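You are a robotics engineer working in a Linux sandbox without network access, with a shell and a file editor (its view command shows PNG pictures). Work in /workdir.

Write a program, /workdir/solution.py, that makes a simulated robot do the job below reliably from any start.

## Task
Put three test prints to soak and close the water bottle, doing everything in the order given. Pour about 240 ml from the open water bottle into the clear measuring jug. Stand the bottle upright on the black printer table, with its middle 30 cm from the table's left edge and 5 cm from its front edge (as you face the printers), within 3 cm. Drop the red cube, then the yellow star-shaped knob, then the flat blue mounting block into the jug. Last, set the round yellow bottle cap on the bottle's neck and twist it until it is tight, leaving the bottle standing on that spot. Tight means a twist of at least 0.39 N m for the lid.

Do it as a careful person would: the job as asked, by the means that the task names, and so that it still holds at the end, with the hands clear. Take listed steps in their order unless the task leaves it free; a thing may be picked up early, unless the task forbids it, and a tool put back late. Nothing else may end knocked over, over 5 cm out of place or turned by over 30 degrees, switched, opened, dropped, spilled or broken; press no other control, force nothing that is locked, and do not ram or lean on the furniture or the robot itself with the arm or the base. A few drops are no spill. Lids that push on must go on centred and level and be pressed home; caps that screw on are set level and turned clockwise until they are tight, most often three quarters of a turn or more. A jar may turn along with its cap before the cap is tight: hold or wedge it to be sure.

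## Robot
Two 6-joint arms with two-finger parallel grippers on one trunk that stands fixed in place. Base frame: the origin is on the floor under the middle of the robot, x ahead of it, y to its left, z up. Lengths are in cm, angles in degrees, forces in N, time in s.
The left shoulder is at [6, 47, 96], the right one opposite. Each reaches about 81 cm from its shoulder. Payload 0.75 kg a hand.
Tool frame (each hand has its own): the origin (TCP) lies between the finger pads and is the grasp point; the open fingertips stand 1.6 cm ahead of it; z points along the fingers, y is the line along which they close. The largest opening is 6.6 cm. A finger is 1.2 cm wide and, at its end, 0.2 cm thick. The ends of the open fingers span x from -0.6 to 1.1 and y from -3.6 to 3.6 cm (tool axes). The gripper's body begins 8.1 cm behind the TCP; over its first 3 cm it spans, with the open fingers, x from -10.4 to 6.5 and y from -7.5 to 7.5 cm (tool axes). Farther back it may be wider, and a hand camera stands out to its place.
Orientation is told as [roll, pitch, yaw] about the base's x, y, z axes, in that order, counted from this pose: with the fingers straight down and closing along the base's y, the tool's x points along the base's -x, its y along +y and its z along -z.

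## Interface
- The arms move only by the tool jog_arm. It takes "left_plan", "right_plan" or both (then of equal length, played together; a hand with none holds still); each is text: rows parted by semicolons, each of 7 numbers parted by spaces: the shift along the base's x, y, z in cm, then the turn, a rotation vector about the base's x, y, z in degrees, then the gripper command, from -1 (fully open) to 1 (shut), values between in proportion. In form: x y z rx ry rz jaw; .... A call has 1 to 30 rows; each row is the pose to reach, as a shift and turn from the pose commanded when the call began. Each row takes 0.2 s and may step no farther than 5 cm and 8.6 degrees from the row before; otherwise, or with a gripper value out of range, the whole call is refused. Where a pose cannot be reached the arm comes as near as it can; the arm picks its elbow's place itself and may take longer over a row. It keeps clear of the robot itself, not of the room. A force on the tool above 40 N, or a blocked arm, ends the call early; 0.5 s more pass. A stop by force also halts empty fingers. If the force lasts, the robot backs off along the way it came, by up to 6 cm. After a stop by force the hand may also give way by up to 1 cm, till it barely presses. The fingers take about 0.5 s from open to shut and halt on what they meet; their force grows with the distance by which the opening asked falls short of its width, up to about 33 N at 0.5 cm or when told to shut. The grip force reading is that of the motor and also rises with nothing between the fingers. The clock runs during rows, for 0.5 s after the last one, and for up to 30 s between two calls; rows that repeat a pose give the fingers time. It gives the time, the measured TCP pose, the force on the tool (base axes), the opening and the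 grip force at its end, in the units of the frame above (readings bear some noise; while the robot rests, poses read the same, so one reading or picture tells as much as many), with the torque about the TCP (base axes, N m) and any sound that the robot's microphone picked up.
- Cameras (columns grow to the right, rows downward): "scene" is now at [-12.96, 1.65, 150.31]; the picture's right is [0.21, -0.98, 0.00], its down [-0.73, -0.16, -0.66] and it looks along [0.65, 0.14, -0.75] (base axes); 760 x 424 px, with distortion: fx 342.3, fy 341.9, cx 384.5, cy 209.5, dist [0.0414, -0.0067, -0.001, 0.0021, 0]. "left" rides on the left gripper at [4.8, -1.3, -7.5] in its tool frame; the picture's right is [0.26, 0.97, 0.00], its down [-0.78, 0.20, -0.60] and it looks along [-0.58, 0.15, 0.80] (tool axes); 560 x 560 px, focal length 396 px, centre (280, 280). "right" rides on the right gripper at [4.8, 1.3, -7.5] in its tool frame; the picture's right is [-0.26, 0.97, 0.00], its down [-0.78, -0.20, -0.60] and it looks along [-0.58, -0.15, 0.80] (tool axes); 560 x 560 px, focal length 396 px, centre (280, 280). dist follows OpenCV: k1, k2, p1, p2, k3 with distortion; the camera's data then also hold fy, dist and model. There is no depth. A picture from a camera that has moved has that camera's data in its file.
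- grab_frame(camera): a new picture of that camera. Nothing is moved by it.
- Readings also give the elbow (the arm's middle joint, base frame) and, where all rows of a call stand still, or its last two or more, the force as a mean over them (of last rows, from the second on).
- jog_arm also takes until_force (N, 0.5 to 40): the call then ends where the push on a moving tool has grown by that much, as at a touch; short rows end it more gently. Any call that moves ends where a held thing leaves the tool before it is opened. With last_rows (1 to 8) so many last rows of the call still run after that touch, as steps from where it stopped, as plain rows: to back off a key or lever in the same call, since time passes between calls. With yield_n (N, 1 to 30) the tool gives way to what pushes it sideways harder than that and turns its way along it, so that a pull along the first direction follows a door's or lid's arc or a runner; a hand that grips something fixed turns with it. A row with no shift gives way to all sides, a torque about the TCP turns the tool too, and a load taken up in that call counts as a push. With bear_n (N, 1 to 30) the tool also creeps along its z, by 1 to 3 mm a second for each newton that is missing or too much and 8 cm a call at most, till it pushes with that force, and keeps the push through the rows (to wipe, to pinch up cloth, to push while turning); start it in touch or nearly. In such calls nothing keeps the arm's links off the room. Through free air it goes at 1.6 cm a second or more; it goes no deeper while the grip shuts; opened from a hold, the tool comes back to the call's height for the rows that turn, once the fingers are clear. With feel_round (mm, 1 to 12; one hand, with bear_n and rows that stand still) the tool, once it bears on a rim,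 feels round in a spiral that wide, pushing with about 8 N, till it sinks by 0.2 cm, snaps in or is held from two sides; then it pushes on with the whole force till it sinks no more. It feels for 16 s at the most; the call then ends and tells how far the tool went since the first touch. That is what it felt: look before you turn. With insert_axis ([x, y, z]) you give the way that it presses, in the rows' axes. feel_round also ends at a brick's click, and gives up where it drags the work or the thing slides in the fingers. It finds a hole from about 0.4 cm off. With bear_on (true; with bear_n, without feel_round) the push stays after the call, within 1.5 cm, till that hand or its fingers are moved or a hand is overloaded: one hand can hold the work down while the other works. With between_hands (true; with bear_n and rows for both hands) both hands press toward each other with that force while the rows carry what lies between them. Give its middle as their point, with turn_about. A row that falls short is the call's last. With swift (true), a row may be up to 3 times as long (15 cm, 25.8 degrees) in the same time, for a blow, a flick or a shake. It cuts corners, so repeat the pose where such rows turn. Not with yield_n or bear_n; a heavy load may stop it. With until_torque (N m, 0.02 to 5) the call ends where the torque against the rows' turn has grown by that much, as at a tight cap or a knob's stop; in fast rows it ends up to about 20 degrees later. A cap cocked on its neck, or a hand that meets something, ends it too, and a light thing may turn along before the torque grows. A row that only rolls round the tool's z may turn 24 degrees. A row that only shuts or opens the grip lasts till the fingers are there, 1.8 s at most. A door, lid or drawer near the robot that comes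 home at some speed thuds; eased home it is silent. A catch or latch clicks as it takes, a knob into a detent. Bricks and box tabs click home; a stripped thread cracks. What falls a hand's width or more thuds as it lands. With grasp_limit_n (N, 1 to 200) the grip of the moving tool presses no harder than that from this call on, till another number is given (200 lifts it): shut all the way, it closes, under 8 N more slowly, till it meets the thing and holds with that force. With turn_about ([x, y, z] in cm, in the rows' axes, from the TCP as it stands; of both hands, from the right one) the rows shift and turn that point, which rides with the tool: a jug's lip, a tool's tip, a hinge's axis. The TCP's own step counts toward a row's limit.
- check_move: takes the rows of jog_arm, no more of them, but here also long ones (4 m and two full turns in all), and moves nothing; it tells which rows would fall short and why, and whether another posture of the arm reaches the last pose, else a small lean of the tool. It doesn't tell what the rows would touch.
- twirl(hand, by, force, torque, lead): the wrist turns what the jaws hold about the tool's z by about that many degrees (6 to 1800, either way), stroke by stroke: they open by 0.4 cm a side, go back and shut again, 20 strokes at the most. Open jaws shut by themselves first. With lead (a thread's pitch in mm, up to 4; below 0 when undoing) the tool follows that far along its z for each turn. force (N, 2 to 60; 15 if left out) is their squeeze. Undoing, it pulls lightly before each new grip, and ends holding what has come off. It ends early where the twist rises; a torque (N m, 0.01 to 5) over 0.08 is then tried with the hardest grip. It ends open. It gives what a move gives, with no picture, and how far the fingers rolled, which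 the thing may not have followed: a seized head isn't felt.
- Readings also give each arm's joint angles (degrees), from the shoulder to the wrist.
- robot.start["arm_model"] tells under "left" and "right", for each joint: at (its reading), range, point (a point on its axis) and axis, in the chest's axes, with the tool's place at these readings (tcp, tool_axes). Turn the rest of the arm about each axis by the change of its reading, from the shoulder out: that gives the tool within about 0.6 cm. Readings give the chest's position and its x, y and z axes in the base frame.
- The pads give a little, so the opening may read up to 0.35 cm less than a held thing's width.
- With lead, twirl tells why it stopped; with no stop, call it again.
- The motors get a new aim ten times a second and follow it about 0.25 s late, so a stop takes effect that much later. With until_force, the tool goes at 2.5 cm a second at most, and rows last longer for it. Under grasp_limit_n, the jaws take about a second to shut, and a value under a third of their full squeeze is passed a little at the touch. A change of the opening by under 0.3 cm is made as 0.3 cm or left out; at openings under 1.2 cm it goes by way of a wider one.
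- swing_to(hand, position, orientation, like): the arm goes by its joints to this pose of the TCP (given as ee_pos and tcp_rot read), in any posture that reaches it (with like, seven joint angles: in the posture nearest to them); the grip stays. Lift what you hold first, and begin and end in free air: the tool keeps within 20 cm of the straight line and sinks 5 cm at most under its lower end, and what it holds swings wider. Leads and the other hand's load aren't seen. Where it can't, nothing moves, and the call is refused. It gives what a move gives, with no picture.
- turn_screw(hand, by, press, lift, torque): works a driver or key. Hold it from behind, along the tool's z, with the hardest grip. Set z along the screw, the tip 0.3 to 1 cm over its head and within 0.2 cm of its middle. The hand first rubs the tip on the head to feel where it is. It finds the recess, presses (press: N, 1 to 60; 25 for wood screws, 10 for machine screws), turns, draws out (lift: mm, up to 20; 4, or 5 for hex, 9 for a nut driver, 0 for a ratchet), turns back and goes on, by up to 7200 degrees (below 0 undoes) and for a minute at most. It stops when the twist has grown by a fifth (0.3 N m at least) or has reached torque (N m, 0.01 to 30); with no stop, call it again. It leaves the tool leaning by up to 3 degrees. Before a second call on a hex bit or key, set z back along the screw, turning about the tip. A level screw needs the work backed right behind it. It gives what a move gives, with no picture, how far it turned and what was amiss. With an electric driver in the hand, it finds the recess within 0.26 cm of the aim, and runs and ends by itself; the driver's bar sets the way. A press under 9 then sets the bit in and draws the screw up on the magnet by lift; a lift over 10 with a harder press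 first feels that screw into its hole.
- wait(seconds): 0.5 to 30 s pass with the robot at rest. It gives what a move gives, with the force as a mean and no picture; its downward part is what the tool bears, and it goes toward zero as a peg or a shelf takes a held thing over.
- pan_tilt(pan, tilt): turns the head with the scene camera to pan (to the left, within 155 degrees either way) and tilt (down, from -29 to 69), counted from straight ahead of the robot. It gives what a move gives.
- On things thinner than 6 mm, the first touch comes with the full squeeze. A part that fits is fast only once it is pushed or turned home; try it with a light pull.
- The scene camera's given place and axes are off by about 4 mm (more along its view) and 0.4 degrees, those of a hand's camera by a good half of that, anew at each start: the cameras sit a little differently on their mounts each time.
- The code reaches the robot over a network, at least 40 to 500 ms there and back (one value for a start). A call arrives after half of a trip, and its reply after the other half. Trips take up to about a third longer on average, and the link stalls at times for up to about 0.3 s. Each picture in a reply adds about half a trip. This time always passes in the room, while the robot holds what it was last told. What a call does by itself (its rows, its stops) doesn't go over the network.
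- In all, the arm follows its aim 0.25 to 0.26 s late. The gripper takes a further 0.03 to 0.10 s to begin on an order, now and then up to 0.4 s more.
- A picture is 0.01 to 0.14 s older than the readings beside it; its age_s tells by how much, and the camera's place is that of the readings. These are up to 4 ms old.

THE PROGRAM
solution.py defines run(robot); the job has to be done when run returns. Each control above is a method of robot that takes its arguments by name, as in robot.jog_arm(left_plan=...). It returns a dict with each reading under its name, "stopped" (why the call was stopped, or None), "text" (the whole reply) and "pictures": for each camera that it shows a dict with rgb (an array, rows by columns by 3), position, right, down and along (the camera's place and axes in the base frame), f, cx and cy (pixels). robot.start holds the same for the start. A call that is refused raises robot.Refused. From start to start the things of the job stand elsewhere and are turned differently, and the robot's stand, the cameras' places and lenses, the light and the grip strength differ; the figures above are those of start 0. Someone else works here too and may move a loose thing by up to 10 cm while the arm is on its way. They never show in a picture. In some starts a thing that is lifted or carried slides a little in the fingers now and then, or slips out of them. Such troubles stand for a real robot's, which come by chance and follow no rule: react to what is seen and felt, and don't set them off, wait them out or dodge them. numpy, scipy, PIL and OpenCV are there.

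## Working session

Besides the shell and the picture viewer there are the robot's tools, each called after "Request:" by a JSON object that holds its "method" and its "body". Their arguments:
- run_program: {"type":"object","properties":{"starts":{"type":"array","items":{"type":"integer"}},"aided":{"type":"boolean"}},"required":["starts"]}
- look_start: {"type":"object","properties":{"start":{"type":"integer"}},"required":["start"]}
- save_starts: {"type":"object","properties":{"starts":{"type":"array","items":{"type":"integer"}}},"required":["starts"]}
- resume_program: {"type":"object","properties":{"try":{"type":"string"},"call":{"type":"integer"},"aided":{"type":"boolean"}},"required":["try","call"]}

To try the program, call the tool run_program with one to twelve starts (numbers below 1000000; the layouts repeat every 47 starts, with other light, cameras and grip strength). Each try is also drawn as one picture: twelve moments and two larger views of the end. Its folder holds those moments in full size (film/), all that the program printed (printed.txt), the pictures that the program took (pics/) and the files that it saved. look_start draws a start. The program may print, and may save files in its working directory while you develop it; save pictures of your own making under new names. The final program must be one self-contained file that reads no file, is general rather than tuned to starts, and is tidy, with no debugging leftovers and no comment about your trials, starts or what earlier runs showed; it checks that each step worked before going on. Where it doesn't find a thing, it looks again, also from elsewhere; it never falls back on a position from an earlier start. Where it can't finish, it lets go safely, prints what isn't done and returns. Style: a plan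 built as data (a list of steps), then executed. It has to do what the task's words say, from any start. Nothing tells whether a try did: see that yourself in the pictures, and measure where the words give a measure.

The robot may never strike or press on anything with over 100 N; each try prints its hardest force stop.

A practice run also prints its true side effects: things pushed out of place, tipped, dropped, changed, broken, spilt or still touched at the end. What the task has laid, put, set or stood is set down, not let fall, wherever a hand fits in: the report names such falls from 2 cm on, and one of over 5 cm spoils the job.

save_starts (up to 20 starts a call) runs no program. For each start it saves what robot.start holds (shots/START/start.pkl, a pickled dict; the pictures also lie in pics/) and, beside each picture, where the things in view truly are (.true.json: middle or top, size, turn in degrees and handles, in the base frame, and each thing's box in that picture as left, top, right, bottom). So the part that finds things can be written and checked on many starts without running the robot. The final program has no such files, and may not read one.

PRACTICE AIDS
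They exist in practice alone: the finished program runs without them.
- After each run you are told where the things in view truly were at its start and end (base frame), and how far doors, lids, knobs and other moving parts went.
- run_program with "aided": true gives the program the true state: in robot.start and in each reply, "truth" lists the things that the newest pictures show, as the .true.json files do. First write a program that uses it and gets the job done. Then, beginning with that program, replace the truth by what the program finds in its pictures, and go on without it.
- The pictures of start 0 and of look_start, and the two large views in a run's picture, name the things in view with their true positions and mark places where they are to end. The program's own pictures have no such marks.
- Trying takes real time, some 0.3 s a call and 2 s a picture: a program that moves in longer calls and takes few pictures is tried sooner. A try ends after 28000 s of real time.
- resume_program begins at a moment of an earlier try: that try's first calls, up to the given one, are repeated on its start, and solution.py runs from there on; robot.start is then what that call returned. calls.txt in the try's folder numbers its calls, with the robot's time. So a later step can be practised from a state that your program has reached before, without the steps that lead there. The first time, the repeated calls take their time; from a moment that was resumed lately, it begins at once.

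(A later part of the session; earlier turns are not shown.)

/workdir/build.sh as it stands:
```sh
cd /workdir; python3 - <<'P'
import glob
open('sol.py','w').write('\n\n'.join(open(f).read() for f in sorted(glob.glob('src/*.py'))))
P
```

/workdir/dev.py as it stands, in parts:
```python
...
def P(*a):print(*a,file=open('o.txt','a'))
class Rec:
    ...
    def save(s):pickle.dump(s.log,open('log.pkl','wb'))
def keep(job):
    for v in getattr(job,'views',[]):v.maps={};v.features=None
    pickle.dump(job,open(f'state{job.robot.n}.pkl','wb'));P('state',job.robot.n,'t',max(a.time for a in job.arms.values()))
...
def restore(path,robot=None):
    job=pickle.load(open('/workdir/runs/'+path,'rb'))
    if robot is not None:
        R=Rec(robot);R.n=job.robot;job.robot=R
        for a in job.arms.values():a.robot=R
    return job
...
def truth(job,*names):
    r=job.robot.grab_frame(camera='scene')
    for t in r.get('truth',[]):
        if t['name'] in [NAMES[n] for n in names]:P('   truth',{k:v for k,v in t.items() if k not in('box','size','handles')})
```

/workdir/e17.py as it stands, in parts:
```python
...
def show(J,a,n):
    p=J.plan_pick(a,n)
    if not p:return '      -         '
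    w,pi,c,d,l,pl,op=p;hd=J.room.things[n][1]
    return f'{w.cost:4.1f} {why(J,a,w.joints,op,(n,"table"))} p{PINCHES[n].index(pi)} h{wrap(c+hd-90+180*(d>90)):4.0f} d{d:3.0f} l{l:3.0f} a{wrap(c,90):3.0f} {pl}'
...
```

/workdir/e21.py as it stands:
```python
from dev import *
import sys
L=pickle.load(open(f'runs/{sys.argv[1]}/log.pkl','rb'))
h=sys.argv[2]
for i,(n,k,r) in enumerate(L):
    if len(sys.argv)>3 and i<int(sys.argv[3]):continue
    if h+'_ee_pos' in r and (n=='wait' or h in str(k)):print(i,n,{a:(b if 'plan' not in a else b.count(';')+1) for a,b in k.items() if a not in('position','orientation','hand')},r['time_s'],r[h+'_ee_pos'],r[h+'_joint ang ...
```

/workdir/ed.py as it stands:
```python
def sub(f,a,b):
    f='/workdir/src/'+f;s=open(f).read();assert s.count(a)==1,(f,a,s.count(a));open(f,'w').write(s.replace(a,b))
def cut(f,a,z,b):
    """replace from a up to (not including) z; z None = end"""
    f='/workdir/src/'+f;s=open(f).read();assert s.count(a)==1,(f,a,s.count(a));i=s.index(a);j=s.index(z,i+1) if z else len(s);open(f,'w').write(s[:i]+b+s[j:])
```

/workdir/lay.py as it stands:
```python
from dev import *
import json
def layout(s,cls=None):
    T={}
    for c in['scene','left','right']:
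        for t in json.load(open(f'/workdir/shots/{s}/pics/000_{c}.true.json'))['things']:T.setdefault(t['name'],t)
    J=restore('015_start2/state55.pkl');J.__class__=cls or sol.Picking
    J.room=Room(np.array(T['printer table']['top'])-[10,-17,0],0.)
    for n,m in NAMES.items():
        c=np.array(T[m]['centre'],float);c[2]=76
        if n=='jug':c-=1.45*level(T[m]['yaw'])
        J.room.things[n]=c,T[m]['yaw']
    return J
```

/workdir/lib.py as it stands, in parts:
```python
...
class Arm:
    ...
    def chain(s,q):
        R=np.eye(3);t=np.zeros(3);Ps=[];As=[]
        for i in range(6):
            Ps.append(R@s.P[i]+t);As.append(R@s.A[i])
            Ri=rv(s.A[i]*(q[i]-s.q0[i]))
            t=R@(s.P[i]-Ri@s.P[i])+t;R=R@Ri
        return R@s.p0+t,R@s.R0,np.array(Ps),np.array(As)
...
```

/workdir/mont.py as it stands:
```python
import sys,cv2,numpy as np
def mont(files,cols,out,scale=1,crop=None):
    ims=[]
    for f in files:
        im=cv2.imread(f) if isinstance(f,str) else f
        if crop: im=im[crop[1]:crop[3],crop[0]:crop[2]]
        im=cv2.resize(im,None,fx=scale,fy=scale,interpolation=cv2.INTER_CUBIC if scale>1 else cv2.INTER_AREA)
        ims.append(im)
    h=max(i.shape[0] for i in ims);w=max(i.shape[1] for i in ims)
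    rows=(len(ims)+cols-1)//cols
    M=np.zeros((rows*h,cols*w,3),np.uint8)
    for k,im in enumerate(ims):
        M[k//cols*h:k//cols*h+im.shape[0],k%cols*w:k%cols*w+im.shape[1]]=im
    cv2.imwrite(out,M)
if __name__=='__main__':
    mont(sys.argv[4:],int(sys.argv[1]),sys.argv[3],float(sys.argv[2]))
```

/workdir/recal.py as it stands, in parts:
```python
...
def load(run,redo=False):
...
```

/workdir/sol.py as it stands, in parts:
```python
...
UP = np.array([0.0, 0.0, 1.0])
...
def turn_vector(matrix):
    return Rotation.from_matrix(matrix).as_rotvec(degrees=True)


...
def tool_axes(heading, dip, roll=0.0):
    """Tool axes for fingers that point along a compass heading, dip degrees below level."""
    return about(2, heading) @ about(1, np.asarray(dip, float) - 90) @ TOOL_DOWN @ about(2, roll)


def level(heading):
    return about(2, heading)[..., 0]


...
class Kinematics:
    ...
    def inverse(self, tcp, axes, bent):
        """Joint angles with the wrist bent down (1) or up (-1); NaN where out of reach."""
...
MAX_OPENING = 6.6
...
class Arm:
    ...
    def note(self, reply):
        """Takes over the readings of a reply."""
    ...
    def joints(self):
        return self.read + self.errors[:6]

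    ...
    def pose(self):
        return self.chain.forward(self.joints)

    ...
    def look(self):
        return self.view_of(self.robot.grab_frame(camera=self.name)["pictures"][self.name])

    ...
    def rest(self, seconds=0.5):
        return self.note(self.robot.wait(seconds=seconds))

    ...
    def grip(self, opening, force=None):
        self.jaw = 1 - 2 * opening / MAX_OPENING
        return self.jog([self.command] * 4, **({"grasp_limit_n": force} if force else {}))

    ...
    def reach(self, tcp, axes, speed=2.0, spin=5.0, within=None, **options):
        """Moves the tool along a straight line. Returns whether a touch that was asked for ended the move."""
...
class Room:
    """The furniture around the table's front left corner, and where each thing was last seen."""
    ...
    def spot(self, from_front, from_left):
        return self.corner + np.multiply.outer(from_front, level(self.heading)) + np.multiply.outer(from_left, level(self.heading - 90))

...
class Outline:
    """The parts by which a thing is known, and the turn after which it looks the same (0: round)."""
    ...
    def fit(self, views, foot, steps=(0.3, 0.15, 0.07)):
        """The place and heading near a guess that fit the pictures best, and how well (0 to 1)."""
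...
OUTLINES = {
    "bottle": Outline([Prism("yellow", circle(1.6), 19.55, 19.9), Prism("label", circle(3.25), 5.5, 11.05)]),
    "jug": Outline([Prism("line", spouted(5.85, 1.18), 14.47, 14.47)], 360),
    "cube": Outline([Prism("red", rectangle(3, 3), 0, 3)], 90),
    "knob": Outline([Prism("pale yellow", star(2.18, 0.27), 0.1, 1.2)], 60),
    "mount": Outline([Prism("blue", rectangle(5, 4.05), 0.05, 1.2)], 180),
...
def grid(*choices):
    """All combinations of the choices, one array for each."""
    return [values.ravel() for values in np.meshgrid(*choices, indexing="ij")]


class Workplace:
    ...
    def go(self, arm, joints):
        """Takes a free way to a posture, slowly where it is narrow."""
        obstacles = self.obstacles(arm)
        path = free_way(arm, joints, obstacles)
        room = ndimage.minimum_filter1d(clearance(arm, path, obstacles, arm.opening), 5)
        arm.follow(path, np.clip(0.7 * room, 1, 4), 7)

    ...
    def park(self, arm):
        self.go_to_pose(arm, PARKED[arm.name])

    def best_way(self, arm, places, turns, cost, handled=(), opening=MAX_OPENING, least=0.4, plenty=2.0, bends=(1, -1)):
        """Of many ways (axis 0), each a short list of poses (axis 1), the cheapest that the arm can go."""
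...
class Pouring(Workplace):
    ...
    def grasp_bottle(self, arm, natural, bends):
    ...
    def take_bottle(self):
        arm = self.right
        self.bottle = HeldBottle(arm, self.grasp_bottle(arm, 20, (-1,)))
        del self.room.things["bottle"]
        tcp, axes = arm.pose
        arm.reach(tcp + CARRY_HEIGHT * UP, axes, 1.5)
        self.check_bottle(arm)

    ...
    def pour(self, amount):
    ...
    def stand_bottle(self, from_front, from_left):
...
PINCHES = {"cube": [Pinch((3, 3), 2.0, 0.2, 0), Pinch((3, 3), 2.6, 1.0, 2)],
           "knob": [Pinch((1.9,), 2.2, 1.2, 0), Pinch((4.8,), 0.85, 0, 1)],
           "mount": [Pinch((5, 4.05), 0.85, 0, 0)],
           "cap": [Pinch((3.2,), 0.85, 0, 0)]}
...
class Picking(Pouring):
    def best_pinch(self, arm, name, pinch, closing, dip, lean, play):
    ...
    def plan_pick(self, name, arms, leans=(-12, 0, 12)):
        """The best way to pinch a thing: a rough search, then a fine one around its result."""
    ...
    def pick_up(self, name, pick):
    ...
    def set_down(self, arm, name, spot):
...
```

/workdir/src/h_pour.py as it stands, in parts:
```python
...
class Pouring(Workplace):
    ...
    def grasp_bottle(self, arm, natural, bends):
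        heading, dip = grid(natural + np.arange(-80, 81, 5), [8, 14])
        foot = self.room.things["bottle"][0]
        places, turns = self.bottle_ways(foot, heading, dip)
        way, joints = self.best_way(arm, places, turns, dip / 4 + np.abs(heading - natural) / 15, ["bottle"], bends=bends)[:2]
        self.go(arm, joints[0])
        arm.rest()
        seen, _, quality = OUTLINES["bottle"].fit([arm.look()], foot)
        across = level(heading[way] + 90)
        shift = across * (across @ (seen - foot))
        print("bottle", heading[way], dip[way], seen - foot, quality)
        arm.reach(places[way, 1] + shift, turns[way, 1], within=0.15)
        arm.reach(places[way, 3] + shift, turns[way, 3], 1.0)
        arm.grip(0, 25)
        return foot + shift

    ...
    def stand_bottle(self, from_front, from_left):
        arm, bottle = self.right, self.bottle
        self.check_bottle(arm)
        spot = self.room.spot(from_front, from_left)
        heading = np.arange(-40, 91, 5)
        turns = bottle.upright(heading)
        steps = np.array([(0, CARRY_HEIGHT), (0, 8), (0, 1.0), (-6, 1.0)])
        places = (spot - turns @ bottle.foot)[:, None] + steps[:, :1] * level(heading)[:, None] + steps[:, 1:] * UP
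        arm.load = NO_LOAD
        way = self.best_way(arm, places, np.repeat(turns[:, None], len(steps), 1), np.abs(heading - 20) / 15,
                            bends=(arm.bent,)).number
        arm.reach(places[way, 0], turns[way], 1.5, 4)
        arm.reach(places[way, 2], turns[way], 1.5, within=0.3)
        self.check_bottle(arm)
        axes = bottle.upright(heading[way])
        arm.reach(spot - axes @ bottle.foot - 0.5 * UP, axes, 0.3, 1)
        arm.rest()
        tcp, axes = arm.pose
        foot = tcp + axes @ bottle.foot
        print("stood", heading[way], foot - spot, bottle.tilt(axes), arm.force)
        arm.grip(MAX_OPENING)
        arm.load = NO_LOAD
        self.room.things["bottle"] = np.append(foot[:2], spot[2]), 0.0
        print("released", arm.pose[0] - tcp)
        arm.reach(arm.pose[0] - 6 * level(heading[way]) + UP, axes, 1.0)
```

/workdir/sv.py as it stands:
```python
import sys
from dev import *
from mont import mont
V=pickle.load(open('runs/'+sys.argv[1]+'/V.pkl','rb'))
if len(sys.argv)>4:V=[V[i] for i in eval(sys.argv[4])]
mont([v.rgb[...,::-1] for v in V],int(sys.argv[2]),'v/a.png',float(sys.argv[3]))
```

View /workdir/v/a.png

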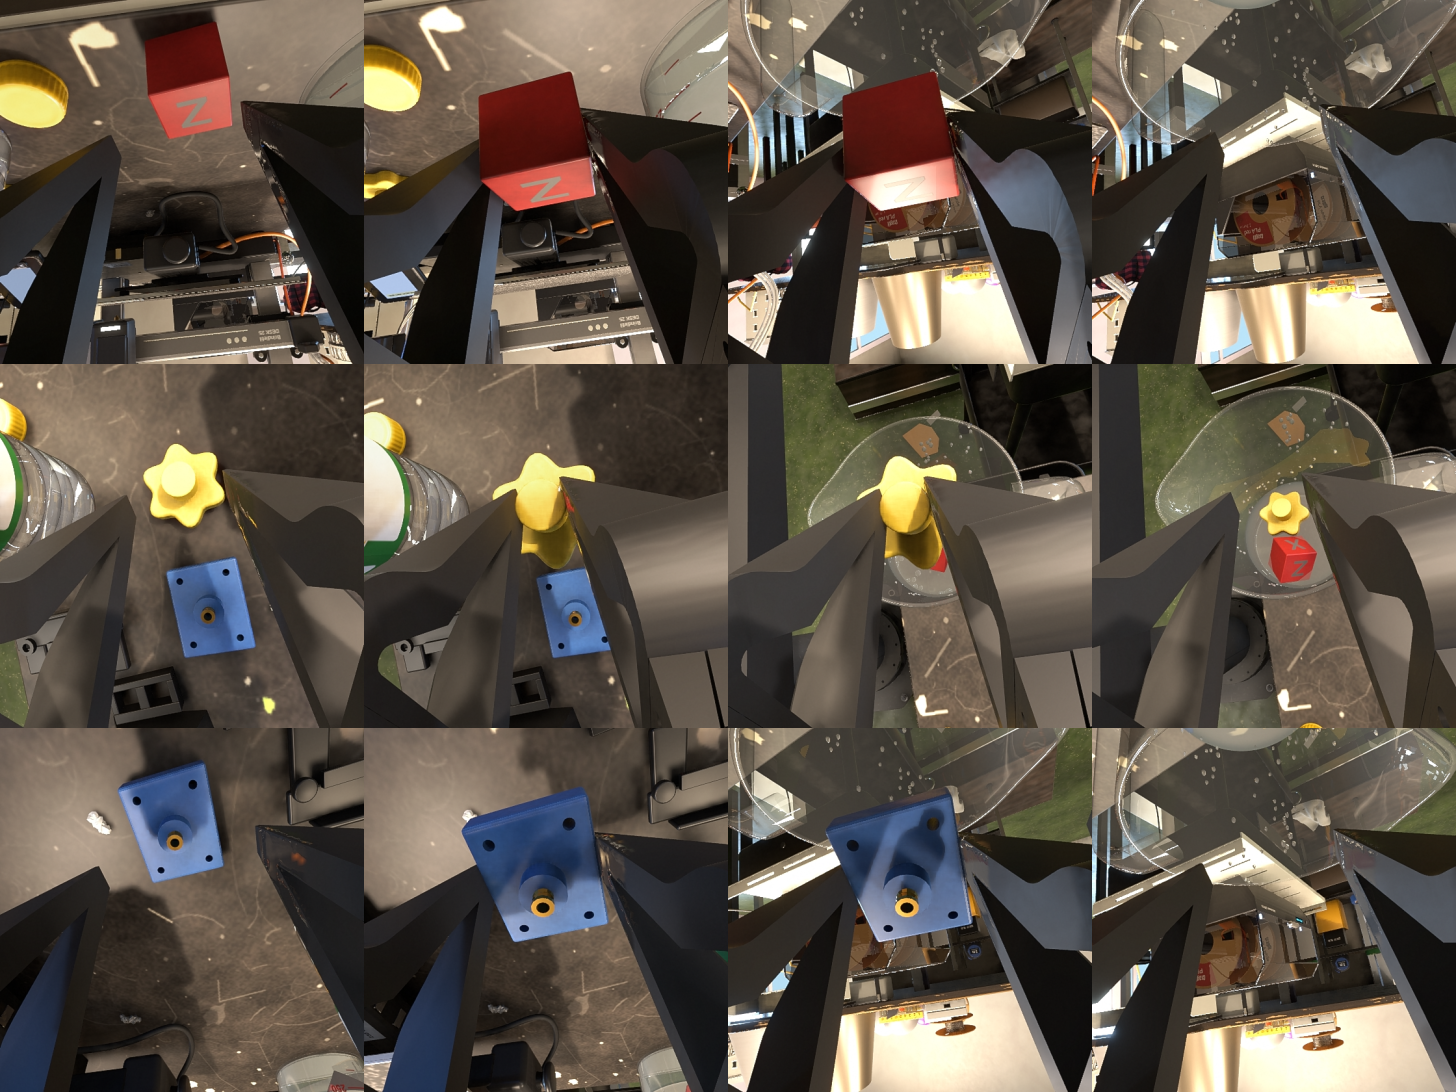

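```bash
cd /workdir; cat > src/j_cap.py <<'E'
# ---------------------------------------------------------------- the cap

RING = Outline(OUTLINES["bottle"].parts[:1])


class Capping(Picking):
    def pick_cap(self):
        arm, pinch = self.right, PINCHES["cap"][0]
        foot = self.room.things["cap"][0]
        return self.pick_up("cap", self.best_pinch(arm, "cap", pinch, *grid(np.arange(0, 360, 10), [90], [0], [1.8])))

    def hover_cap(self):
        arm = self.right
        foot = self.room.things["bottle"][0]
        heading = np.arange(0, 360, 10)
        axes = tool_axes(heading, 90)
        seat = foot + 20.3 * UP - axes @ self.held[0]
        places = np.stack([seat + 7 * UP - 1.5 * axes[..., 0], seat], 1)
        roll = arm.chain.inverse(seat, axes, 1)[:, 5]
        way = self.best_way(arm, places, np.repeat(axes[:, None], 2, 1), np.abs(roll) / 10, ["bottle"], bends=(1,))
        self.go(arm, way.joints[0])
        arm.rest()
        self.seen.append(arm.look())
        seen, _, quality = RING.fit(self.seen[-1:], foot)
        print("ring", heading[way.number], way.joints[1], seen - foot, quality)
        self.seat = seat[way.number] + seen - foot, axes[way.number]
E
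sh build.sh; cat > solution.py <<'E'
import sys
sys.path.insert(0,'/workdir')
from dev import *
def run(robot):
    J=restore('018_start2/state190.pkl',robot);J.__class__=Capping;J.seen=[]
    try:
        a=J.pick_up('cap',J.plan_pick('cap',[J.right],(0,)));truth(J,'cap')
        a.reach(a.pose[0]-4*level(0),a.pose[1],1.)
        J.set_down(a,'cap',J.room.spot(2.6,47));truth(J,'cap');P(J.room.things['cap']);J.park(a);keep(J)
        J.pick_cap();J.park(a)
        f=J.grasp_bottle(J.left,-45,(1,-1));P(f,J.left.opening,J.left.joints);truth(J,'bottle');J.seen.append(J.left.look())
        J.hover_cap();truth(J,'cap','bottle');keep(J)
    finally:pickle.dump(J.seen,open('V.pkl','wb'));J.robot.save()
E
cat > e22.py <<'E'
from e17 import *
J=restore('018_start2/state190.pkl');J.__class__=Capping
print(show(J,J.right,'cap'))
E
python3 e22.py
```

```text
Traceback (most recent call last):
  File "/workdir/e22.py", line 3, in <module>
    print(show(J,J.right,'cap'))
          ~~~~^^^^^^^^^^^^^^^^^
  File "/workdir/e17.py", line 8, in show
    p=J.plan_pick(a,n)
  File "/workdir/sol.py", line 1245, in plan_pick
    for arm, pinch in product(arms, PINCHES[name]):
                                    ~~~~~~~^^^^^^
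KeyError: <sol.Arm object at 0x7f0828620190>
```

```bash
cd /workdir; sed -i 's/p=J.plan_pick(a,n)/\n    try:p=J.plan_pick(n,[a])\n    except Trouble:p=None/; s/    w,pi,c,d,l,pl,op=p;hd/    w=p;_,_,pi,c,d,l,op,_=p;pl=round(op,1);hd/' e17.py
cat > solution.py <<'E'
import sys
sys.path.insert(0,'/workdir')
from dev import *
def run(robot):
    J=restore('015_start2/state55.pkl',robot);J.__class__=Capping;J.seen=[];J.room=Room(J.room.corner,J.room.heading) if 0 else J.room
    th=J.room.things;J.room=Room(J.room.corner,J.room.heading);J.room.things=th
    try:
        a=J.pick_up('cap',J.plan_pick('cap',[J.right],(0,)));truth(J,'cap')
        J.set_down(a,'cap',J.room.spot(2.6,47));truth(J,'cap');P(J.room.things['cap']);J.park(a);keep(J)
        S=J.seen
        J.take_bottle();J.pour(240);J.stand_bottle(5,30);J.seen=S
        J.right.reach(J.right.pose[0]+6*UP,J.right.pose[1]);J.park(J.left);keep(J)
        J.pick_cap();J.park(a)
        f=J.grasp_bottle(J.left,-45,(1,-1));P(f,J.left.opening,J.left.joints);truth(J,'bottle');J.seen.append(J.left.look())
        J.hover_cap();truth(J,'cap','bottle');keep(J)
    finally:pickle.dump(J.seen,open('V.pkl','wb'));J.robot.save()
E
```

```text
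(no output)
```

Request:
{"method": "resume_program", "body": {"try": "015_start2", "call": 55, "aided": true}}

```text
start 2: the program crashed; ended at 169 s after 32 calls; force stops 1, the hardest at 40 N; side effects: water bottle is still touched; picture: runs/019_start2/film.png
truly, at the start (base frame, cm): water bottle middle [43.4, -3.1, 86.6], turned 163.0 degrees; measuring jug middle [37.0, 14.5, 83.2], turned -7.0 degrees; printer table top [40.0, 3.0, 76.0], turned -90.0 degrees; printed cube middle [32.6, 3.4, 77.5], turned 98.0 degrees; printed knob middle [44.0, -11.0, 77.3], turned -90.0 degrees; printed mount middle [44.0, -18.0, 77.0], turned -90.0 degrees; lid middle [33.0, -4.0, 76.6], turned -90.0 degrees; belt tension knob middle [48.7, 1.0, 81.6], turned to 150.0 degrees (shut 0.0, open 180.0); printed bracket middle [35.1, -18.8, 77.0], turned 2.0 degrees; blue mount brass insert middle [44.0, -18.0, 78.3], slid to -0.0 (shut 0.0, open 0.6); printed fan cover middle [39.3, -26.3, 77.3], turned -85.0 degrees; data cable middle [51.8, 2.2, 78.5]; filament scrap middle [47.7, -19.1, 76.2], turned -70.0 degrees
truly, at the end (base frame, cm): water bottle middle [43.8, -2.3, 86.8], turned 160.0 degrees; measuring jug middle [37.0, 14.5, 83.2], turned -7.0 degrees; printer table top [40.0, 3.0, 76.0], turned -90.0 degrees; printed cube middle [32.6, 3.4, 77.5], turned 98.0 degrees; printed mount middle [44.0, -18.0, 77.0], turned -90.0 degrees; belt tension knob middle [48.7, 1.0, 81.6], turned to 150.0 degrees (shut 0.0, open 180.0); data cable middle [51.8, 2.2, 78.5]; small build plate middle [63.9, 0.2, 85.4], turned -90.0 degrees; printed bracket middle [35.1, -18.8, 77.0], turned 2.0 degrees; motor cable middle [62.9, 15.1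, 82.9]; printed fan cover middle [39.3, -26.3, 77.3], turned -85.0 degrees; small printer head middle [72.9, -12.2, 93.9], slid to -0.0 (shut -22.0, open 0.0); filament scrap middle [55.2, -26.1, 76.5], turned -10.0 degrees; lid middle [32.9, -27.1, 76.6], turned -91.0 degrees; small printer middle [73.1, -4.6, 99.6], turned -90.0 degrees; small printer gantry middle [77.7, 2.9, 92.9], slid to -0.0 (shut -1.6, open 20.0)
truly, parts that move: belt tension knob turns from 0 (shut) to 180 (open) degrees: 150 at the start, 150 to 150 on the way, 150 at the end; blue mount brass insert slides from 0 (shut) to 6 (open) mm: -0 at the start, -0 to -0 on the way, -0 at the end; camera light button slides from 0 (shut) to 2 (open) mm: -0 at the start, -0 to -0 on the way, -0 at the end; small printer park key slides from 0 (shut) to 2 (open) mm: -0 at the start, -0 to -0 on the way, -0 at the end; small printer heat key slides from 0 (shut) to 2 (open) mm: -0 at the start, -0 to -0 on the way, -0 at the end; small printer print key slides from 0 (shut) to 2 (open) mm: -0 at the start, -0 to -0 on the way, -0 at the end; small printer head slides from -220 (shut) to 0 (open) mm: -0 at the start, -0 to -0 on the way, -0 at the end; large printer print key slides from 0 (shut) to 2 (open) mm: -0 at the start, -0 to -0 on the way, -0 at the end
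Traceback (most recent call last):
  File "solution.py", line 11, in run
    J.take_bottle();J.pour(240);J.stand_bottle(5,30);J.seen=S
    ~~~~~~~~~~~~~^^
  File "/workdir/sol.py", line 1112, in take_bottle
    self.bottle = HeldBottle(arm, self.grasp_bottle(arm, 20, (-1,)))
                                  ~~~~~~~~~~~~~~~~~^^^^^^^^^^^^^^^^
  File "/workdir/sol.py", line 1106, in grasp_bottle
    arm.reach(places[way, 3] + shift, turns[way, 3], 1.0)
    ~~~~~~~~~^^^^^^^^^^^^^^^^^^^^^^^^^^^^^^^^^^^^^^^^^^^^
  File "/workdir/sol.py", line 539, in reach
    stopped = self.follow(path, speed, spin, **options)
  File "/workdir/sol.py", line 485, in follow
    return self.jog(self.compensated(self.paced(path, speed, spin)), **options)
           ~~~~~~~~^^^^^^^^^^^^^^^^^^^^^^^^^^^^^^^^^^^^^^^^^^^^^^^^^^^^^^^^^^^^
  File "/workdir/sol.py", line 433, in jog
    if self.was_stopped(reply, "until_force" in options or "until_torque" in options):
       ~~~~~~~~~~~~~~~~^^^^^^^^^^^^^^^^^^^^^^^^^^^^^^^^^^^^^^^^^^^^^^^^^^^^^^^^^^^^^^
  File "/workdir/sol.py", line 442, in was_stopped
    raise Trouble(f"the {self.name} arm stopped: {reply['stopped'] or 'it fell short'}")
sol.Trouble: the right arm stopped: stopped in row 10 (right hand): the force on the tool passed its limit at 40 N (the readings are from after the stop); the commanded pose is now the measured one
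```

```bash
cd /workdir; cat runs/019_start2/o.txt; python3 e21.py 019_start2 right | tail -12; cat > e23.py <<'E'
from dev import *
import sys
L=pickle.load(open(f'runs/{sys.argv[1]}/log.pkl','rb'))
for i,(n,k,r) in enumerate(L):
    for t in r.get('truth',[]) or []:
        if t['name']==sys.argv[2]:print(i,n,t['centre'],t['yaw'],t['tilt'])
E
python3 e23.py 019_start2 'water bottle' | tail; ls runs/019_start2/pics
```

```text
pick cap right [ 1.08 57.   83.    0.    5.  ] [57.78 39.6  86.33 -0.1  47.    0.85] [0.07 0.   0.  ] 0.0 0.926368236541748
at [ 0.01 -0.04 -0.09] [ -7.4 -11.8   4.9]
opening 3.07 (array([0.32, 0.11, 1.84]), array([-0.13, -0.  , -0.99])) [0.21 0.03 0.2 ]
   truth {'name': 'lid', 'centre': [33.0, -4.5, 82.4], 'yaw': -91.0, 'tilt': 1, 'foot_top_z': [81.7, 83.1]}
down [-0.09  0.08 -0.04] [-0.7 -2.6 13.6]
   truth {'name': 'lid', 'centre': [32.9, -27.1, 76.6], 'yaw': -91.0, 'tilt': 0, 'foot_top_z': [76.0, 77.3]}
(array([ 32.6 , -27.3 ,  75.96]), 0.0)
state 79 t 152.8
bottle 20 8 [-0.39 -0.04  0.  ] 0.34072871719087877
STOP 87 jog_arm stopped in row 10 (right hand): the force on the tool passed its limit at 40 N (the readings are from after the stop); the commanded pose is now the measured one
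19 jog_arm {'right_plan': 7} 143.3 [32.95, -27.1, 77.78] [34.5, 17.6, 0.0, 129.5, 7.1, 26.1, -22.5] 3.07 [-0.9, -1.7, 13.0] 
20 wait {'seconds': 0.5} 144.6 [32.96, -27.1, 77.78] [34.5, 17.6, 0.0, 129.5, 7.1, 26.0, -22.5] 3.07 [-0.7, -2.6, 13.6] 
21 jog_arm {'right_plan': 4} 146.4 [33.15, -27.27, 77.76] [34.2, 17.7, 0.0, 129.5, 6.9, 25.8, -22.5] 4.81 [-0.8, -5.5, 11.4] 
22 jog_arm {'right_plan': 8} 148.9 [33.04, -27.15, 81.54] [34.4, 11.6, 0.0, 128.0, 5.5, 34.2, -21.4] 4.85 [-0.1, -1.0, -11.8] 
24 jog_arm {'right_plan': 13} 152.8 [20.57, -35.91, 112.79] [38.8, -39.0, 0.0, 110.9, -1.5, 96.5, 14.8] 4.85 [2.7, 2.6, -6.7] 
25 jog_arm {'right_plan': 12} 156.1 [30.83, -5.64, 105.06] [55.6, -4.6, 0.0, 115.1, 33.6, 15.1, -9.4] 4.85 [-0.9, -2.6, 5.1] 
26 swing_to {'like': [61.564995266924406, 8.608293309263193, 0.0, 113.86685044064681, 41.108684945288694, -15.981514555991788, -12.364395485150123]} 157.7 [34.8, -1.5, 101.09] [61.3, 8.6, 0.0, 114.7, 40.2, -15.1, -11.6] 4.85 [-5.1, -11.4, 2.3] 
27 jog_arm {'right_plan': 8} 160.4 [37.28, -6.24, 93.18] [70.1, 26.6, 0.0, 116.4, 63.1, -60.8, -28.4] 4.85 [1.0, -0.2, 5.7] 
28 wait {'seconds': 0.5} 161.7 [37.26, -6.3, 93.1] [70.2, 26.7, 0.0, 116.4, 63.4, -61.0, -28.6] 4.85 [-0.2, -3.0, 5.4] 
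30 jog_arm {'right_plan': 6} 164.2 [44.19, -3.55, 92.88] [62.2, 33.1, 0.0, 103.9, 57.9, -52.8, -30.9] 4.85 [-8.5, -10.7, 4.0] 
31 wait {'seconds': 0.5} 165.6 [44.25, -3.53, 92.89] [62.1, 33.2, 0.0, 103.8, 57.9, -52.8, -30.9] 4.85 [-7.2, -10.5, 5.0] 
32 jog_arm {'right_plan': 10} 168.4 [45.14, -2.55, 91.45] [61.9, 40.1, 0.0, 100.4, 50.9, -60.8, -22.5] 4.91 [3.8, 8.0, -3.3] stopped in row 10 (right hand): the force on the tool passed its limit at 40 N (the readings are from after the stop); the commanded pose is now the measured one
23 grab_frame [43.4, -3.1, 86.6] 163.0 0
24 jog_arm [43.4, -3.1, 86.6] 163.0 0
25 jog_arm [43.4, -3.1, 86.6] 163.0 0
26 swing_to [43.4, -3.1, 86.6] 163.0 0
27 jog_arm [43.4, -3.1, 86.6] 163.0 0
28 wait [43.4, -3.1, 86.6] 163.0 0
29 grab_frame [43.4, -3.1, 86.6] 163.0 0
30 jog_arm [43.4, -3.1, 86.6] 163.0 0
31 wait [43.4, -3.1, 86.6] 163.0 0
32 jog_arm [43.8, -2.3, 86.8] 160.0 4
077_right.json
077_right.png
089_right.json
089_right.png
090_scene.json
090_scene.png
100_scene.json
100_scene.png
107_right.json
107_right.png
```

View /workdir/runs/019_start2/film.png

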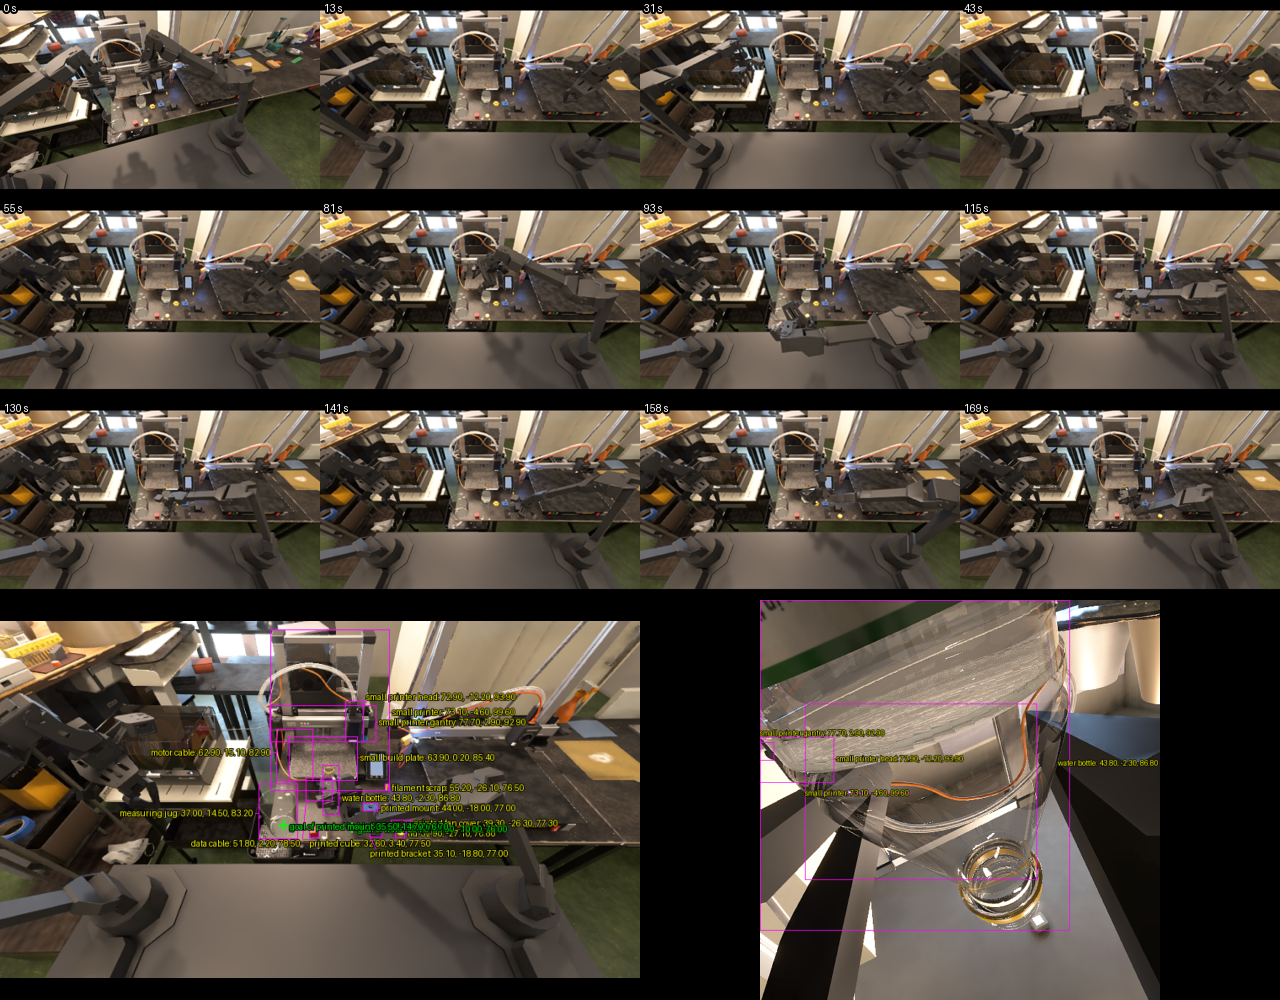

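```bash
cd /workdir; python3 - <<'E'
from ed import *
sub('h_pour.py','''        self.go(arm, joints[0])
        arm.rest()
        seen''','''        arm.grip(MAX_OPENING)
        self.go(arm, joints[0])
        arm.rest()
        seen''')
s=open('solution.py').read()
i=s.index("    J=restore");j=s.index("        S=J.seen")
open('solution.py','w').write(s[:i]+"    J=restore('019_start2/state79.pkl',robot);J.seen=[]\n    try:\n"+s[j:])
E
sh build.sh
```

```text
(no output)
```

Request:
{"method": "resume_program", "body": {"try": "019_start2", "call": 79, "aided": true}}

```text
start 2: the program crashed; ended at 301 s after 68 calls; force stops 0; side effects: water bottle/cap is still touched; picture: runs/020_start2/film.png
truly, at the start (base frame, cm): water bottle middle [43.4, -3.1, 86.6], turned 163.0 degrees; measuring jug middle [37.0, 14.5, 83.2], turned -7.0 degrees; printer table top [40.0, 3.0, 76.0], turned -90.0 degrees; printed cube middle [32.6, 3.4, 77.5], turned 98.0 degrees; printed knob middle [44.0, -11.0, 77.3], turned -90.0 degrees; printed mount middle [44.0, -18.0, 77.0], turned -90.0 degrees; lid middle [33.0, -4.0, 76.6], turned -90.0 degrees; belt tension knob middle [48.7, 1.0, 81.6], turned to 150.0 degrees (shut 0.0, open 180.0); printed bracket middle [35.1, -18.8, 77.0], turned 2.0 degrees; blue mount brass insert middle [44.0, -18.0, 78.3], slid to -0.0 (shut 0.0, open 0.6); printed fan cover middle [39.3, -26.3, 77.3], turned -85.0 degrees; data cable middle [51.8, 2.2, 78.5]; filament scrap middle [47.7, -19.1, 76.2], turned -70.0 degrees
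truly, at the end (base frame, cm): water bottle middle [35.2, -10.0, 86.6], turned -175.0 degrees; measuring jug middle [37.0, 14.5, 83.2], turned -7.0 degrees; printer table top [40.0, 3.0, 76.0], turned -90.0 degrees; printed cube middle [32.6, 3.4, 77.5], turned 98.0 degrees; printed knob middle [44.0, -11.0, 77.3], turned -90.0 degrees; printed mount middle [44.0, -18.0, 77.0], turned -90.0 degrees; lid middle [33.0, -27.2, 82.2], turned -91.0 degrees; printed fan cover middle [39.3, -26.3, 77.3], turned -85.0 degrees; printed bracket middle [35.1, -18.8, 77.0], turned 2.0 degrees; large printer print key middle [32.9, -46.0, 81.1], slid to -0.0 (shut 0.0, open 0.2); filament scrap middle [55.2, -26.1, 76.5], turned -10.0 degrees; small printer park key middle [57.3, -23.9, 79.6], slid to -0.0 (shut 0.0, open 0.2); belt tension knob middle [48.7, 1.0, 81.6], turned to 150.0 degrees (shut 0.0, open 180.0); filament scrap middle [52.8, -2.0, 76.3], turned -20.0 degrees; data cable middle [51.8, 2.2, 78.5]; camera cable middle [68.3, -34.1, 82.0]
truly, parts that move: belt tension knob turns from 0 (shut) to 180 (open) degrees: 150 at the start, 150 to 150 on the way, 150 at the end; blue mount brass insert slides from 0 (shut) to 6 (open) mm: -0 at the start, -0 to -0 on the way, -0 at the end; small printer print key slides from 0 (shut) to 2 (open) mm: -0 at the start, -0 to -0 on the way, -0 at the end; small printer heat key slides from 0 (shut) to 2 (open) mm: -0 at the start, -0 to -0 on the way, -0 at the end; small printer park key slides from 0 (shut) to 2 (open) mm: -0 at the start, -0 to -0 on the way, -0 at the end; small printer bed slides from 0 (shut) to 190 (open) mm: 0 at the start, 0 to 0 on the way, 0 at the end; small printer head slides from -220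 (shut) to 0 (open) mm: -0 at the start, -0 to -0 on the way, -0 at the end; small printer gantry slides from -16 (shut) to 200 (open) mm: -0 at the start, -0 to -0 on the way, -0 at the end
Traceback (most recent call last):
  File "solution.py", line 10, in run
    J.pick_cap();J.park(a)
                        ^
NameError: name 'a' is not defined
```

```bash
cd /workdir; cat runs/020_start2/o.txt | cut -c1-200; ls runs/020_start2; N=$(ls runs/020_start2 | grep state | tr -dc 0-9); cat > solution.py <<E
import sys
sys.path.insert(0,'/workdir')
from dev import *
def run(robot):
    J=restore('020_start2/state$N.pkl',robot);J.seen=[]
    try:
        J.pick_cap();J.park(J.right)
        f=J.grasp_bottle(J.left,-45,(1,-1));P(f,J.left.opening,J.left.joints);truth(J,'bottle');J.seen.append(J.left.look())
        J.hover_cap();truth(J,'cap','bottle');keep(J)
    finally:pickle.dump(J.seen,open('V.pkl','wb'));J.robot.save()
E
```

```text
bottle 20 8 [-0.54 -0.01  0.  ] 0.35466434700148447
held True (array([-0.01,  0.01, -0.02, -0.22, -1.13,  0.14]), np.int64(209), 244) 5.31
pour 10 19.3
held True (array([ 0.3 ,  0.02, -0.25, -0.93, -3.17,  0.78]), np.int64(130), 172) 5.29
held True (array([ 0.3 ,  0.03, -0.25, -0.95, -3.16,  0.78]), np.int64(124), 171) 5.31
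tilt 80.0 79.72113537881647 0.0 [] [ 0.41 -0.72 20.3 ]
held True (array([ 0.3 ,  0.01, -0.25, -0.72, -3.17,  0.84]), np.int64(109), 165) 5.29
tilt 83.72113537881647 83.25590806314146 74.20344503689955 [np.float64(366.31755958464595)] [ 0.26 -0.67 19.47]
held True (array([ 0.3 ,  0.02, -0.25, -0.82, -3.08,  0.82]), np.int64(127), 160) 5.29
tilt 87.25590806314146 87.09366588730413 160.1076240848616 [np.float64(366.31755958464595), np.float64(362.9533086768667)] [ 0.13 -0.68 18.62]
held True (array([ 0.3 ,  0.02, -0.26, -0.71, -3.16,  0.83]), np.int64(148), 175) 5.29
tilt 89.81402242508669 90.38914106568917 221.53864362350575 [np.float64(366.31755958464595), np.float64(362.9533086768667), np.float64(349.3666812440331)] [ 0.06 -0.63 18.04]
poured 227.36863244592055
held True (array([ 0.3 ,  0.  , -0.26, -0.52, -3.17,  0.84]), np.int64(151), 213) 5.27
held True (array([ 0.29,  0.01, -0.25, -0.64, -3.29,  0.8 ]), np.int64(103), 138) 5.27
stood 40 [ 0.11  0.39 -0.03] 1.0259593967050535 [-5.4 -5.6 10.8]
released [-0.02 -0.01 -0.09]
state 133 t 272.8
pick cap right [ 2.06  0.   90.    0.    5.  ] [ 36.28  19.89 124.54   0.08  35.5   36.21] [0.07 0.02 0.  ] 0.0 0.9579609036445618
at [0.1  0.03 0.02] [0.9 0.  6.7]
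opening 3.07 (array([ 0.08, -0.05,  1.79]), array([-0., -0., -1.])) [ 0.21 -0.09  0.02]
V.pkl
calls.txt
film
film.png
log.pkl
o.txt
pics
printed.txt
solution.py
state133.pkl
```

Request:
{"method": "resume_program", "body": {"try": "020_start2", "call": 133, "aided": true}}

```text
start 2: the program ran to its end; ended at 330 s after 31 calls; force stops 0; side effects: water bottle is still touched; water bottle/cap is still touched; picture: runs/021_start2/film.png
truly, at the start (base frame, cm): water bottle middle [43.4, -3.1, 86.6], turned 163.0 degrees; measuring jug middle [37.0, 14.5, 83.2], turned -7.0 degrees; printer table top [40.0, 3.0, 76.0], turned -90.0 degrees; printed cube middle [32.6, 3.4, 77.5], turned 98.0 degrees; printed knob middle [44.0, -11.0, 77.3], turned -90.0 degrees; printed mount middle [44.0, -18.0, 77.0], turned -90.0 degrees; lid middle [33.0, -4.0, 76.6], turned -90.0 degrees; belt tension knob middle [48.7, 1.0, 81.6], turned to 150.0 degrees (shut 0.0, open 180.0); printed bracket middle [35.1, -18.8, 77.0], turned 2.0 degrees; blue mount brass insert middle [44.0, -18.0, 78.3], slid to -0.0 (shut 0.0, open 0.6); printed fan cover middle [39.3, -26.3, 77.3], turned -85.0 degrees; data cable middle [51.8, 2.2, 78.5]; filament scrap middle [47.7, -19.1, 76.2], turned -70.0 degrees
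truly, at the end (base frame, cm): water bottle middle [35.3, -10.0, 86.7], turned -175.0 degrees; measuring jug middle [37.0, 14.5, 83.2], turned -7.0 degrees; printer table top [40.0, 3.0, 76.0], turned -90.0 degrees; printed cube middle [32.6, 3.4, 77.5], turned 98.0 degrees; printed knob middle [44.0, -11.0, 77.3], turned -90.0 degrees; printed mount middle [44.0, -18.0, 77.0], turned -90.0 degrees; lid middle [36.3, -8.6, 103.1], turned -48.0 degrees; printed bracket middle [35.1, -18.8, 77.0], turned 2.0 degrees; blue mount brass insert middle [44.0, -18.0, 78.3], slid to -0.0 (shut 0.0, open 0.6); filament scrap middle [47.7, -19.1, 76.2], turned -70.0 degrees; belt tension knob middle [48.7, 1.0, 81.6], turned to 150.0 degrees (shut 0.0, open 180.0); printed fan cover middle [39.3, -26.3, 77.3], turned -85.0 degrees; data cable middle [51.8, 2.2, 78.5]; small printer print key middle [57.5, -19.7, 79.6], slid to -0.0 (shut 0.0, open 0.2); small printer heat key middle [57.4, -21.8, 79.6], slid to -0.0 (shut 0.0, open 0.2); small printer park key middle [57.3, -23.9, 79.6], slid to -0.0 (shut 0.0, open 0.2)
truly, parts that move: belt tension knob turns from 0 (shut) to 180 (open) degrees: 150 at the start, 150 to 150 on the way, 150 at the end; blue mount brass insert slides from 0 (shut) to 6 (open) mm: -0 at the start, -0 to -0 on the way, -0 at the end; large printer print key slides from 0 (shut) to 2 (open) mm: -0 at the start, -0 to -0 on the way, -0 at the end; small printer head slides from -220 (shut) to 0 (open) mm: -0 at the start, -0 to -0 on the way, -0 at the end; small printer park key slides from 0 (shut) to 2 (open) mm: -0 at the start, -0 to -0 on the way, -0 at the end; small printer heat key slides from 0 (shut) to 2 (open) mm: -0 at the start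, -0 to -0 on the way, -0 at the end; small printer print key slides from 0 (shut) to 2 (open) mm: -0 at the start, -0 to -0 on the way, -0 at the end; small printer bed slides from 0 (shut) to 190 (open) mm: 0 at the start, 0 to 0 on the way, 0 at the end
```

```bash
cd /workdir; cat runs/021_start2/o.txt | cut -c1-200; python3 sv.py 021_start2 4 0.7
```

```text
pick cap right [ 2.06  0.   90.    0.    5.  ] [ 36.28  19.89 124.54   0.08  35.5   36.21] [0.07 0.04 0.  ] 0.0 0.95416659116745
at [-0.03 -0.07 -0.05] [-0.5 -1.3  5.3]
opening 3.07 (array([-0.01,  0.12,  1.78]), array([ 0.  , -0.01, -1.  ])) [ 0.1  -0.05 -0.06]
bottle -45 8 [-0.39 -0.21  0.  ] 0.5306650598843893
[ 34.81 -10.21  75.96] 5.54 [  70.93   49.54   90.43 -143.88   48.19  157.03]
   truth {'name': 'water bottle', 'centre': [35.4, -10.0, 86.7], 'yaw': -177.0, 'tilt': 0, 'foot_top_z': [76.0, 97.3]}
ring 50 [51.49 23.42 72.55  0.03 83.95  1.49] [-0.08 -0.08  0.  ] 0.2713225483894348
   truth {'name': 'water bottle', 'centre': [35.3, -10.0, 86.7], 'yaw': -175.0, 'tilt': 1, 'foot_top_z': [76.0, 97.4]}
   truth {'name': 'lid', 'centre': [36.3, -8.6, 103.1], 'yaw': -48.0, 'tilt': 1, 'foot_top_z': [102.4, 103.8]}
state 164 t 329.0
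```

View /workdir/v/a.png

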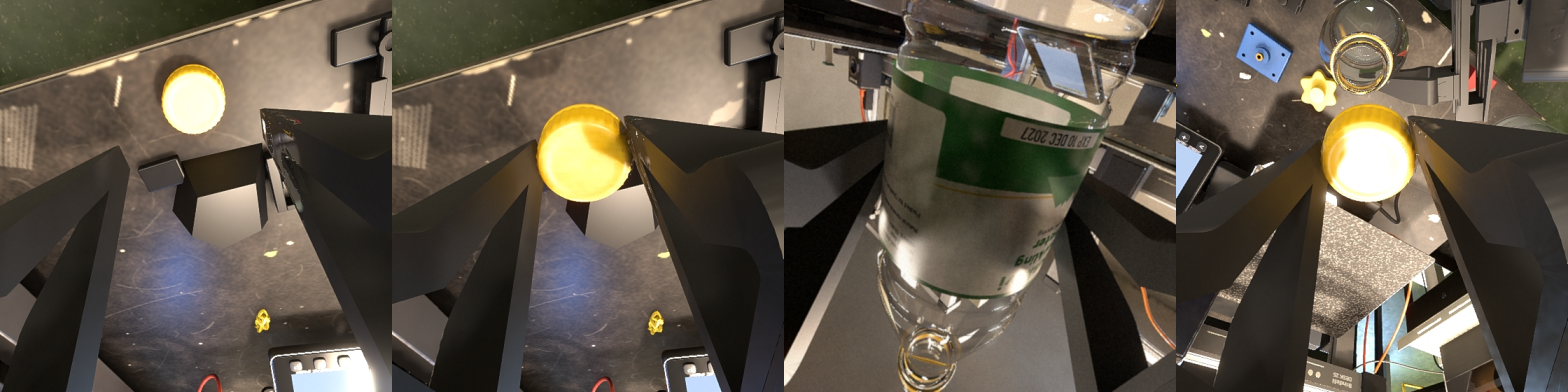

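```bash
cd /workdir; cat > solution.py <<'E'
import sys
sys.path.insert(0,'/workdir')
from dev import *
def run(robot):
    J=restore('021_start2/state164.pkl',robot);J.seen=[];a=J.right;R=J.robot
    def both():J.seen+= [a.look(),J.left.look()]
    def st(t):
        P(t,a.pose[0]-seat,turn_vector(a.pose[1]@ax.T),a.opening,a.force,a.torque,'L',J.left.force,J.left.torque,a.joints[5]);truth(J,'cap','bottle')
    try:
        seat,ax=J.seat;seat=seat+ax[:,1]*J.held[0][1]
        a.reach(seat+1.6*UP,ax,.8,within=.08);st('above');both()
        a.reach(seat+.5*UP,ax,.2);st('.5')
        a.reach(seat+.1*UP,ax,.2);st('.1')
        a.reach(seat-.3*UP,ax,.2);st('-.3');both();keep(J)
        for i in range(2):
            r=a.note(R.twirl(hand='right',by=720,force=15,torque=0.6,lead=3));P(r['text'][:600]);J.left.note(r);st('twirled');both()
    finally:pickle.dump(J.seen,open('V.pkl','wb'));J.robot.save()
E
```

```text
(no output)
```

Request:
{"method": "resume_program", "body": {"try": "021_start2", "call": 164, "aided": true}}

```text
start 2: the program ran to its end; ended at 389 s after 29 calls; force stops 0; side effects: water bottle is still touched; picture: runs/022_start2/film.png
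truly, at the start (base frame, cm): water bottle middle [43.4, -3.1, 86.6], turned 163.0 degrees; measuring jug middle [37.0, 14.5, 83.2], turned -7.0 degrees; printer table top [40.0, 3.0, 76.0], turned -90.0 degrees; printed cube middle [32.6, 3.4, 77.5], turned 98.0 degrees; printed knob middle [44.0, -11.0, 77.3], turned -90.0 degrees; printed mount middle [44.0, -18.0, 77.0], turned -90.0 degrees; lid middle [33.0, -4.0, 76.6], turned -90.0 degrees; belt tension knob middle [48.7, 1.0, 81.6], turned to 150.0 degrees (shut 0.0, open 180.0); printed bracket middle [35.1, -18.8, 77.0], turned 2.0 degrees; blue mount brass insert middle [44.0, -18.0, 78.3], slid to -0.0 (shut 0.0, open 0.6); printed fan cover middle [39.3, -26.3, 77.3], turned -85.0 degrees; data cable middle [51.8, 2.2, 78.5]; filament scrap middle [47.7, -19.1, 76.2], turned -70.0 degrees
truly, at the end (base frame, cm): water bottle middle [34.9, -9.7, 86.7], turned 177.0 degrees; measuring jug middle [37.0, 14.5, 83.2], turned -7.0 degrees; printer table top [40.0, 3.0, 76.0], turned -90.0 degrees; printed cube middle [32.6, 3.4, 77.5], turned 98.0 degrees; printed knob middle [44.0, -11.0, 77.3], turned -90.0 degrees; printed mount middle [44.0, -18.0, 77.0], turned -90.0 degrees; lid middle [34.8, -9.6, 97.1], turned 38.0 degrees; printed bracket middle [35.1, -18.8, 77.0], turned 2.0 degrees; belt tension knob middle [48.7, 1.0, 81.6], turned to 150.0 degrees (shut 0.0, open 180.0); printed fan cover middle [39.3, -26.3, 77.3], turned -85.0 degrees; data cable middle [51.8, 2.2, 78.5]; small printer print key middle [57.5, -19.7, 79.6], slid to -0.0 (shut 0.0, open 0.2); small printer heat key middle [57.4, -21.8, 79.6], slid to -0.0 (shut 0.0, open 0.2); small printer park key middle [57.3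, -23.9, 79.6], slid to -0.0 (shut 0.0, open 0.2); filament scrap middle [55.2, -26.1, 76.5], turned -10.0 degrees; small build plate middle [63.9, 0.2, 85.4], turned -90.0 degrees
truly, parts that move: belt tension knob turns from 0 (shut) to 180 (open) degrees: 150 at the start, 150 to 150 on the way, 150 at the end; blue mount brass insert slides from 0 (shut) to 6 (open) mm: -0 at the start, -0 to -0 on the way, -0 at the end; small printer bed slides from 0 (shut) to 190 (open) mm: 0 at the start, 0 to 0 on the way, 0 at the end; small printer head slides from -220 (shut) to 0 (open) mm: -0 at the start, -0 to -0 on the way, -0 at the end; large printer bed slides from 0 (shut) to 330 (open) mm: 0 at the start, 0 to 0 on the way, 0 at the end; large printer print key slides from 0 (shut) to 2 (open) mm: -0 at the start, -0 to -0 on the way, -0 at the end; small printer print key slides from 0 (shut) to 2 (open) mm: -0 at the start, -0 to -0 on the way, -0 at the end; small printer heat key slides from 0 (shut) to 2 (open) mm: -0 at the start, -0 to -0 on the way, -0 at the end
```

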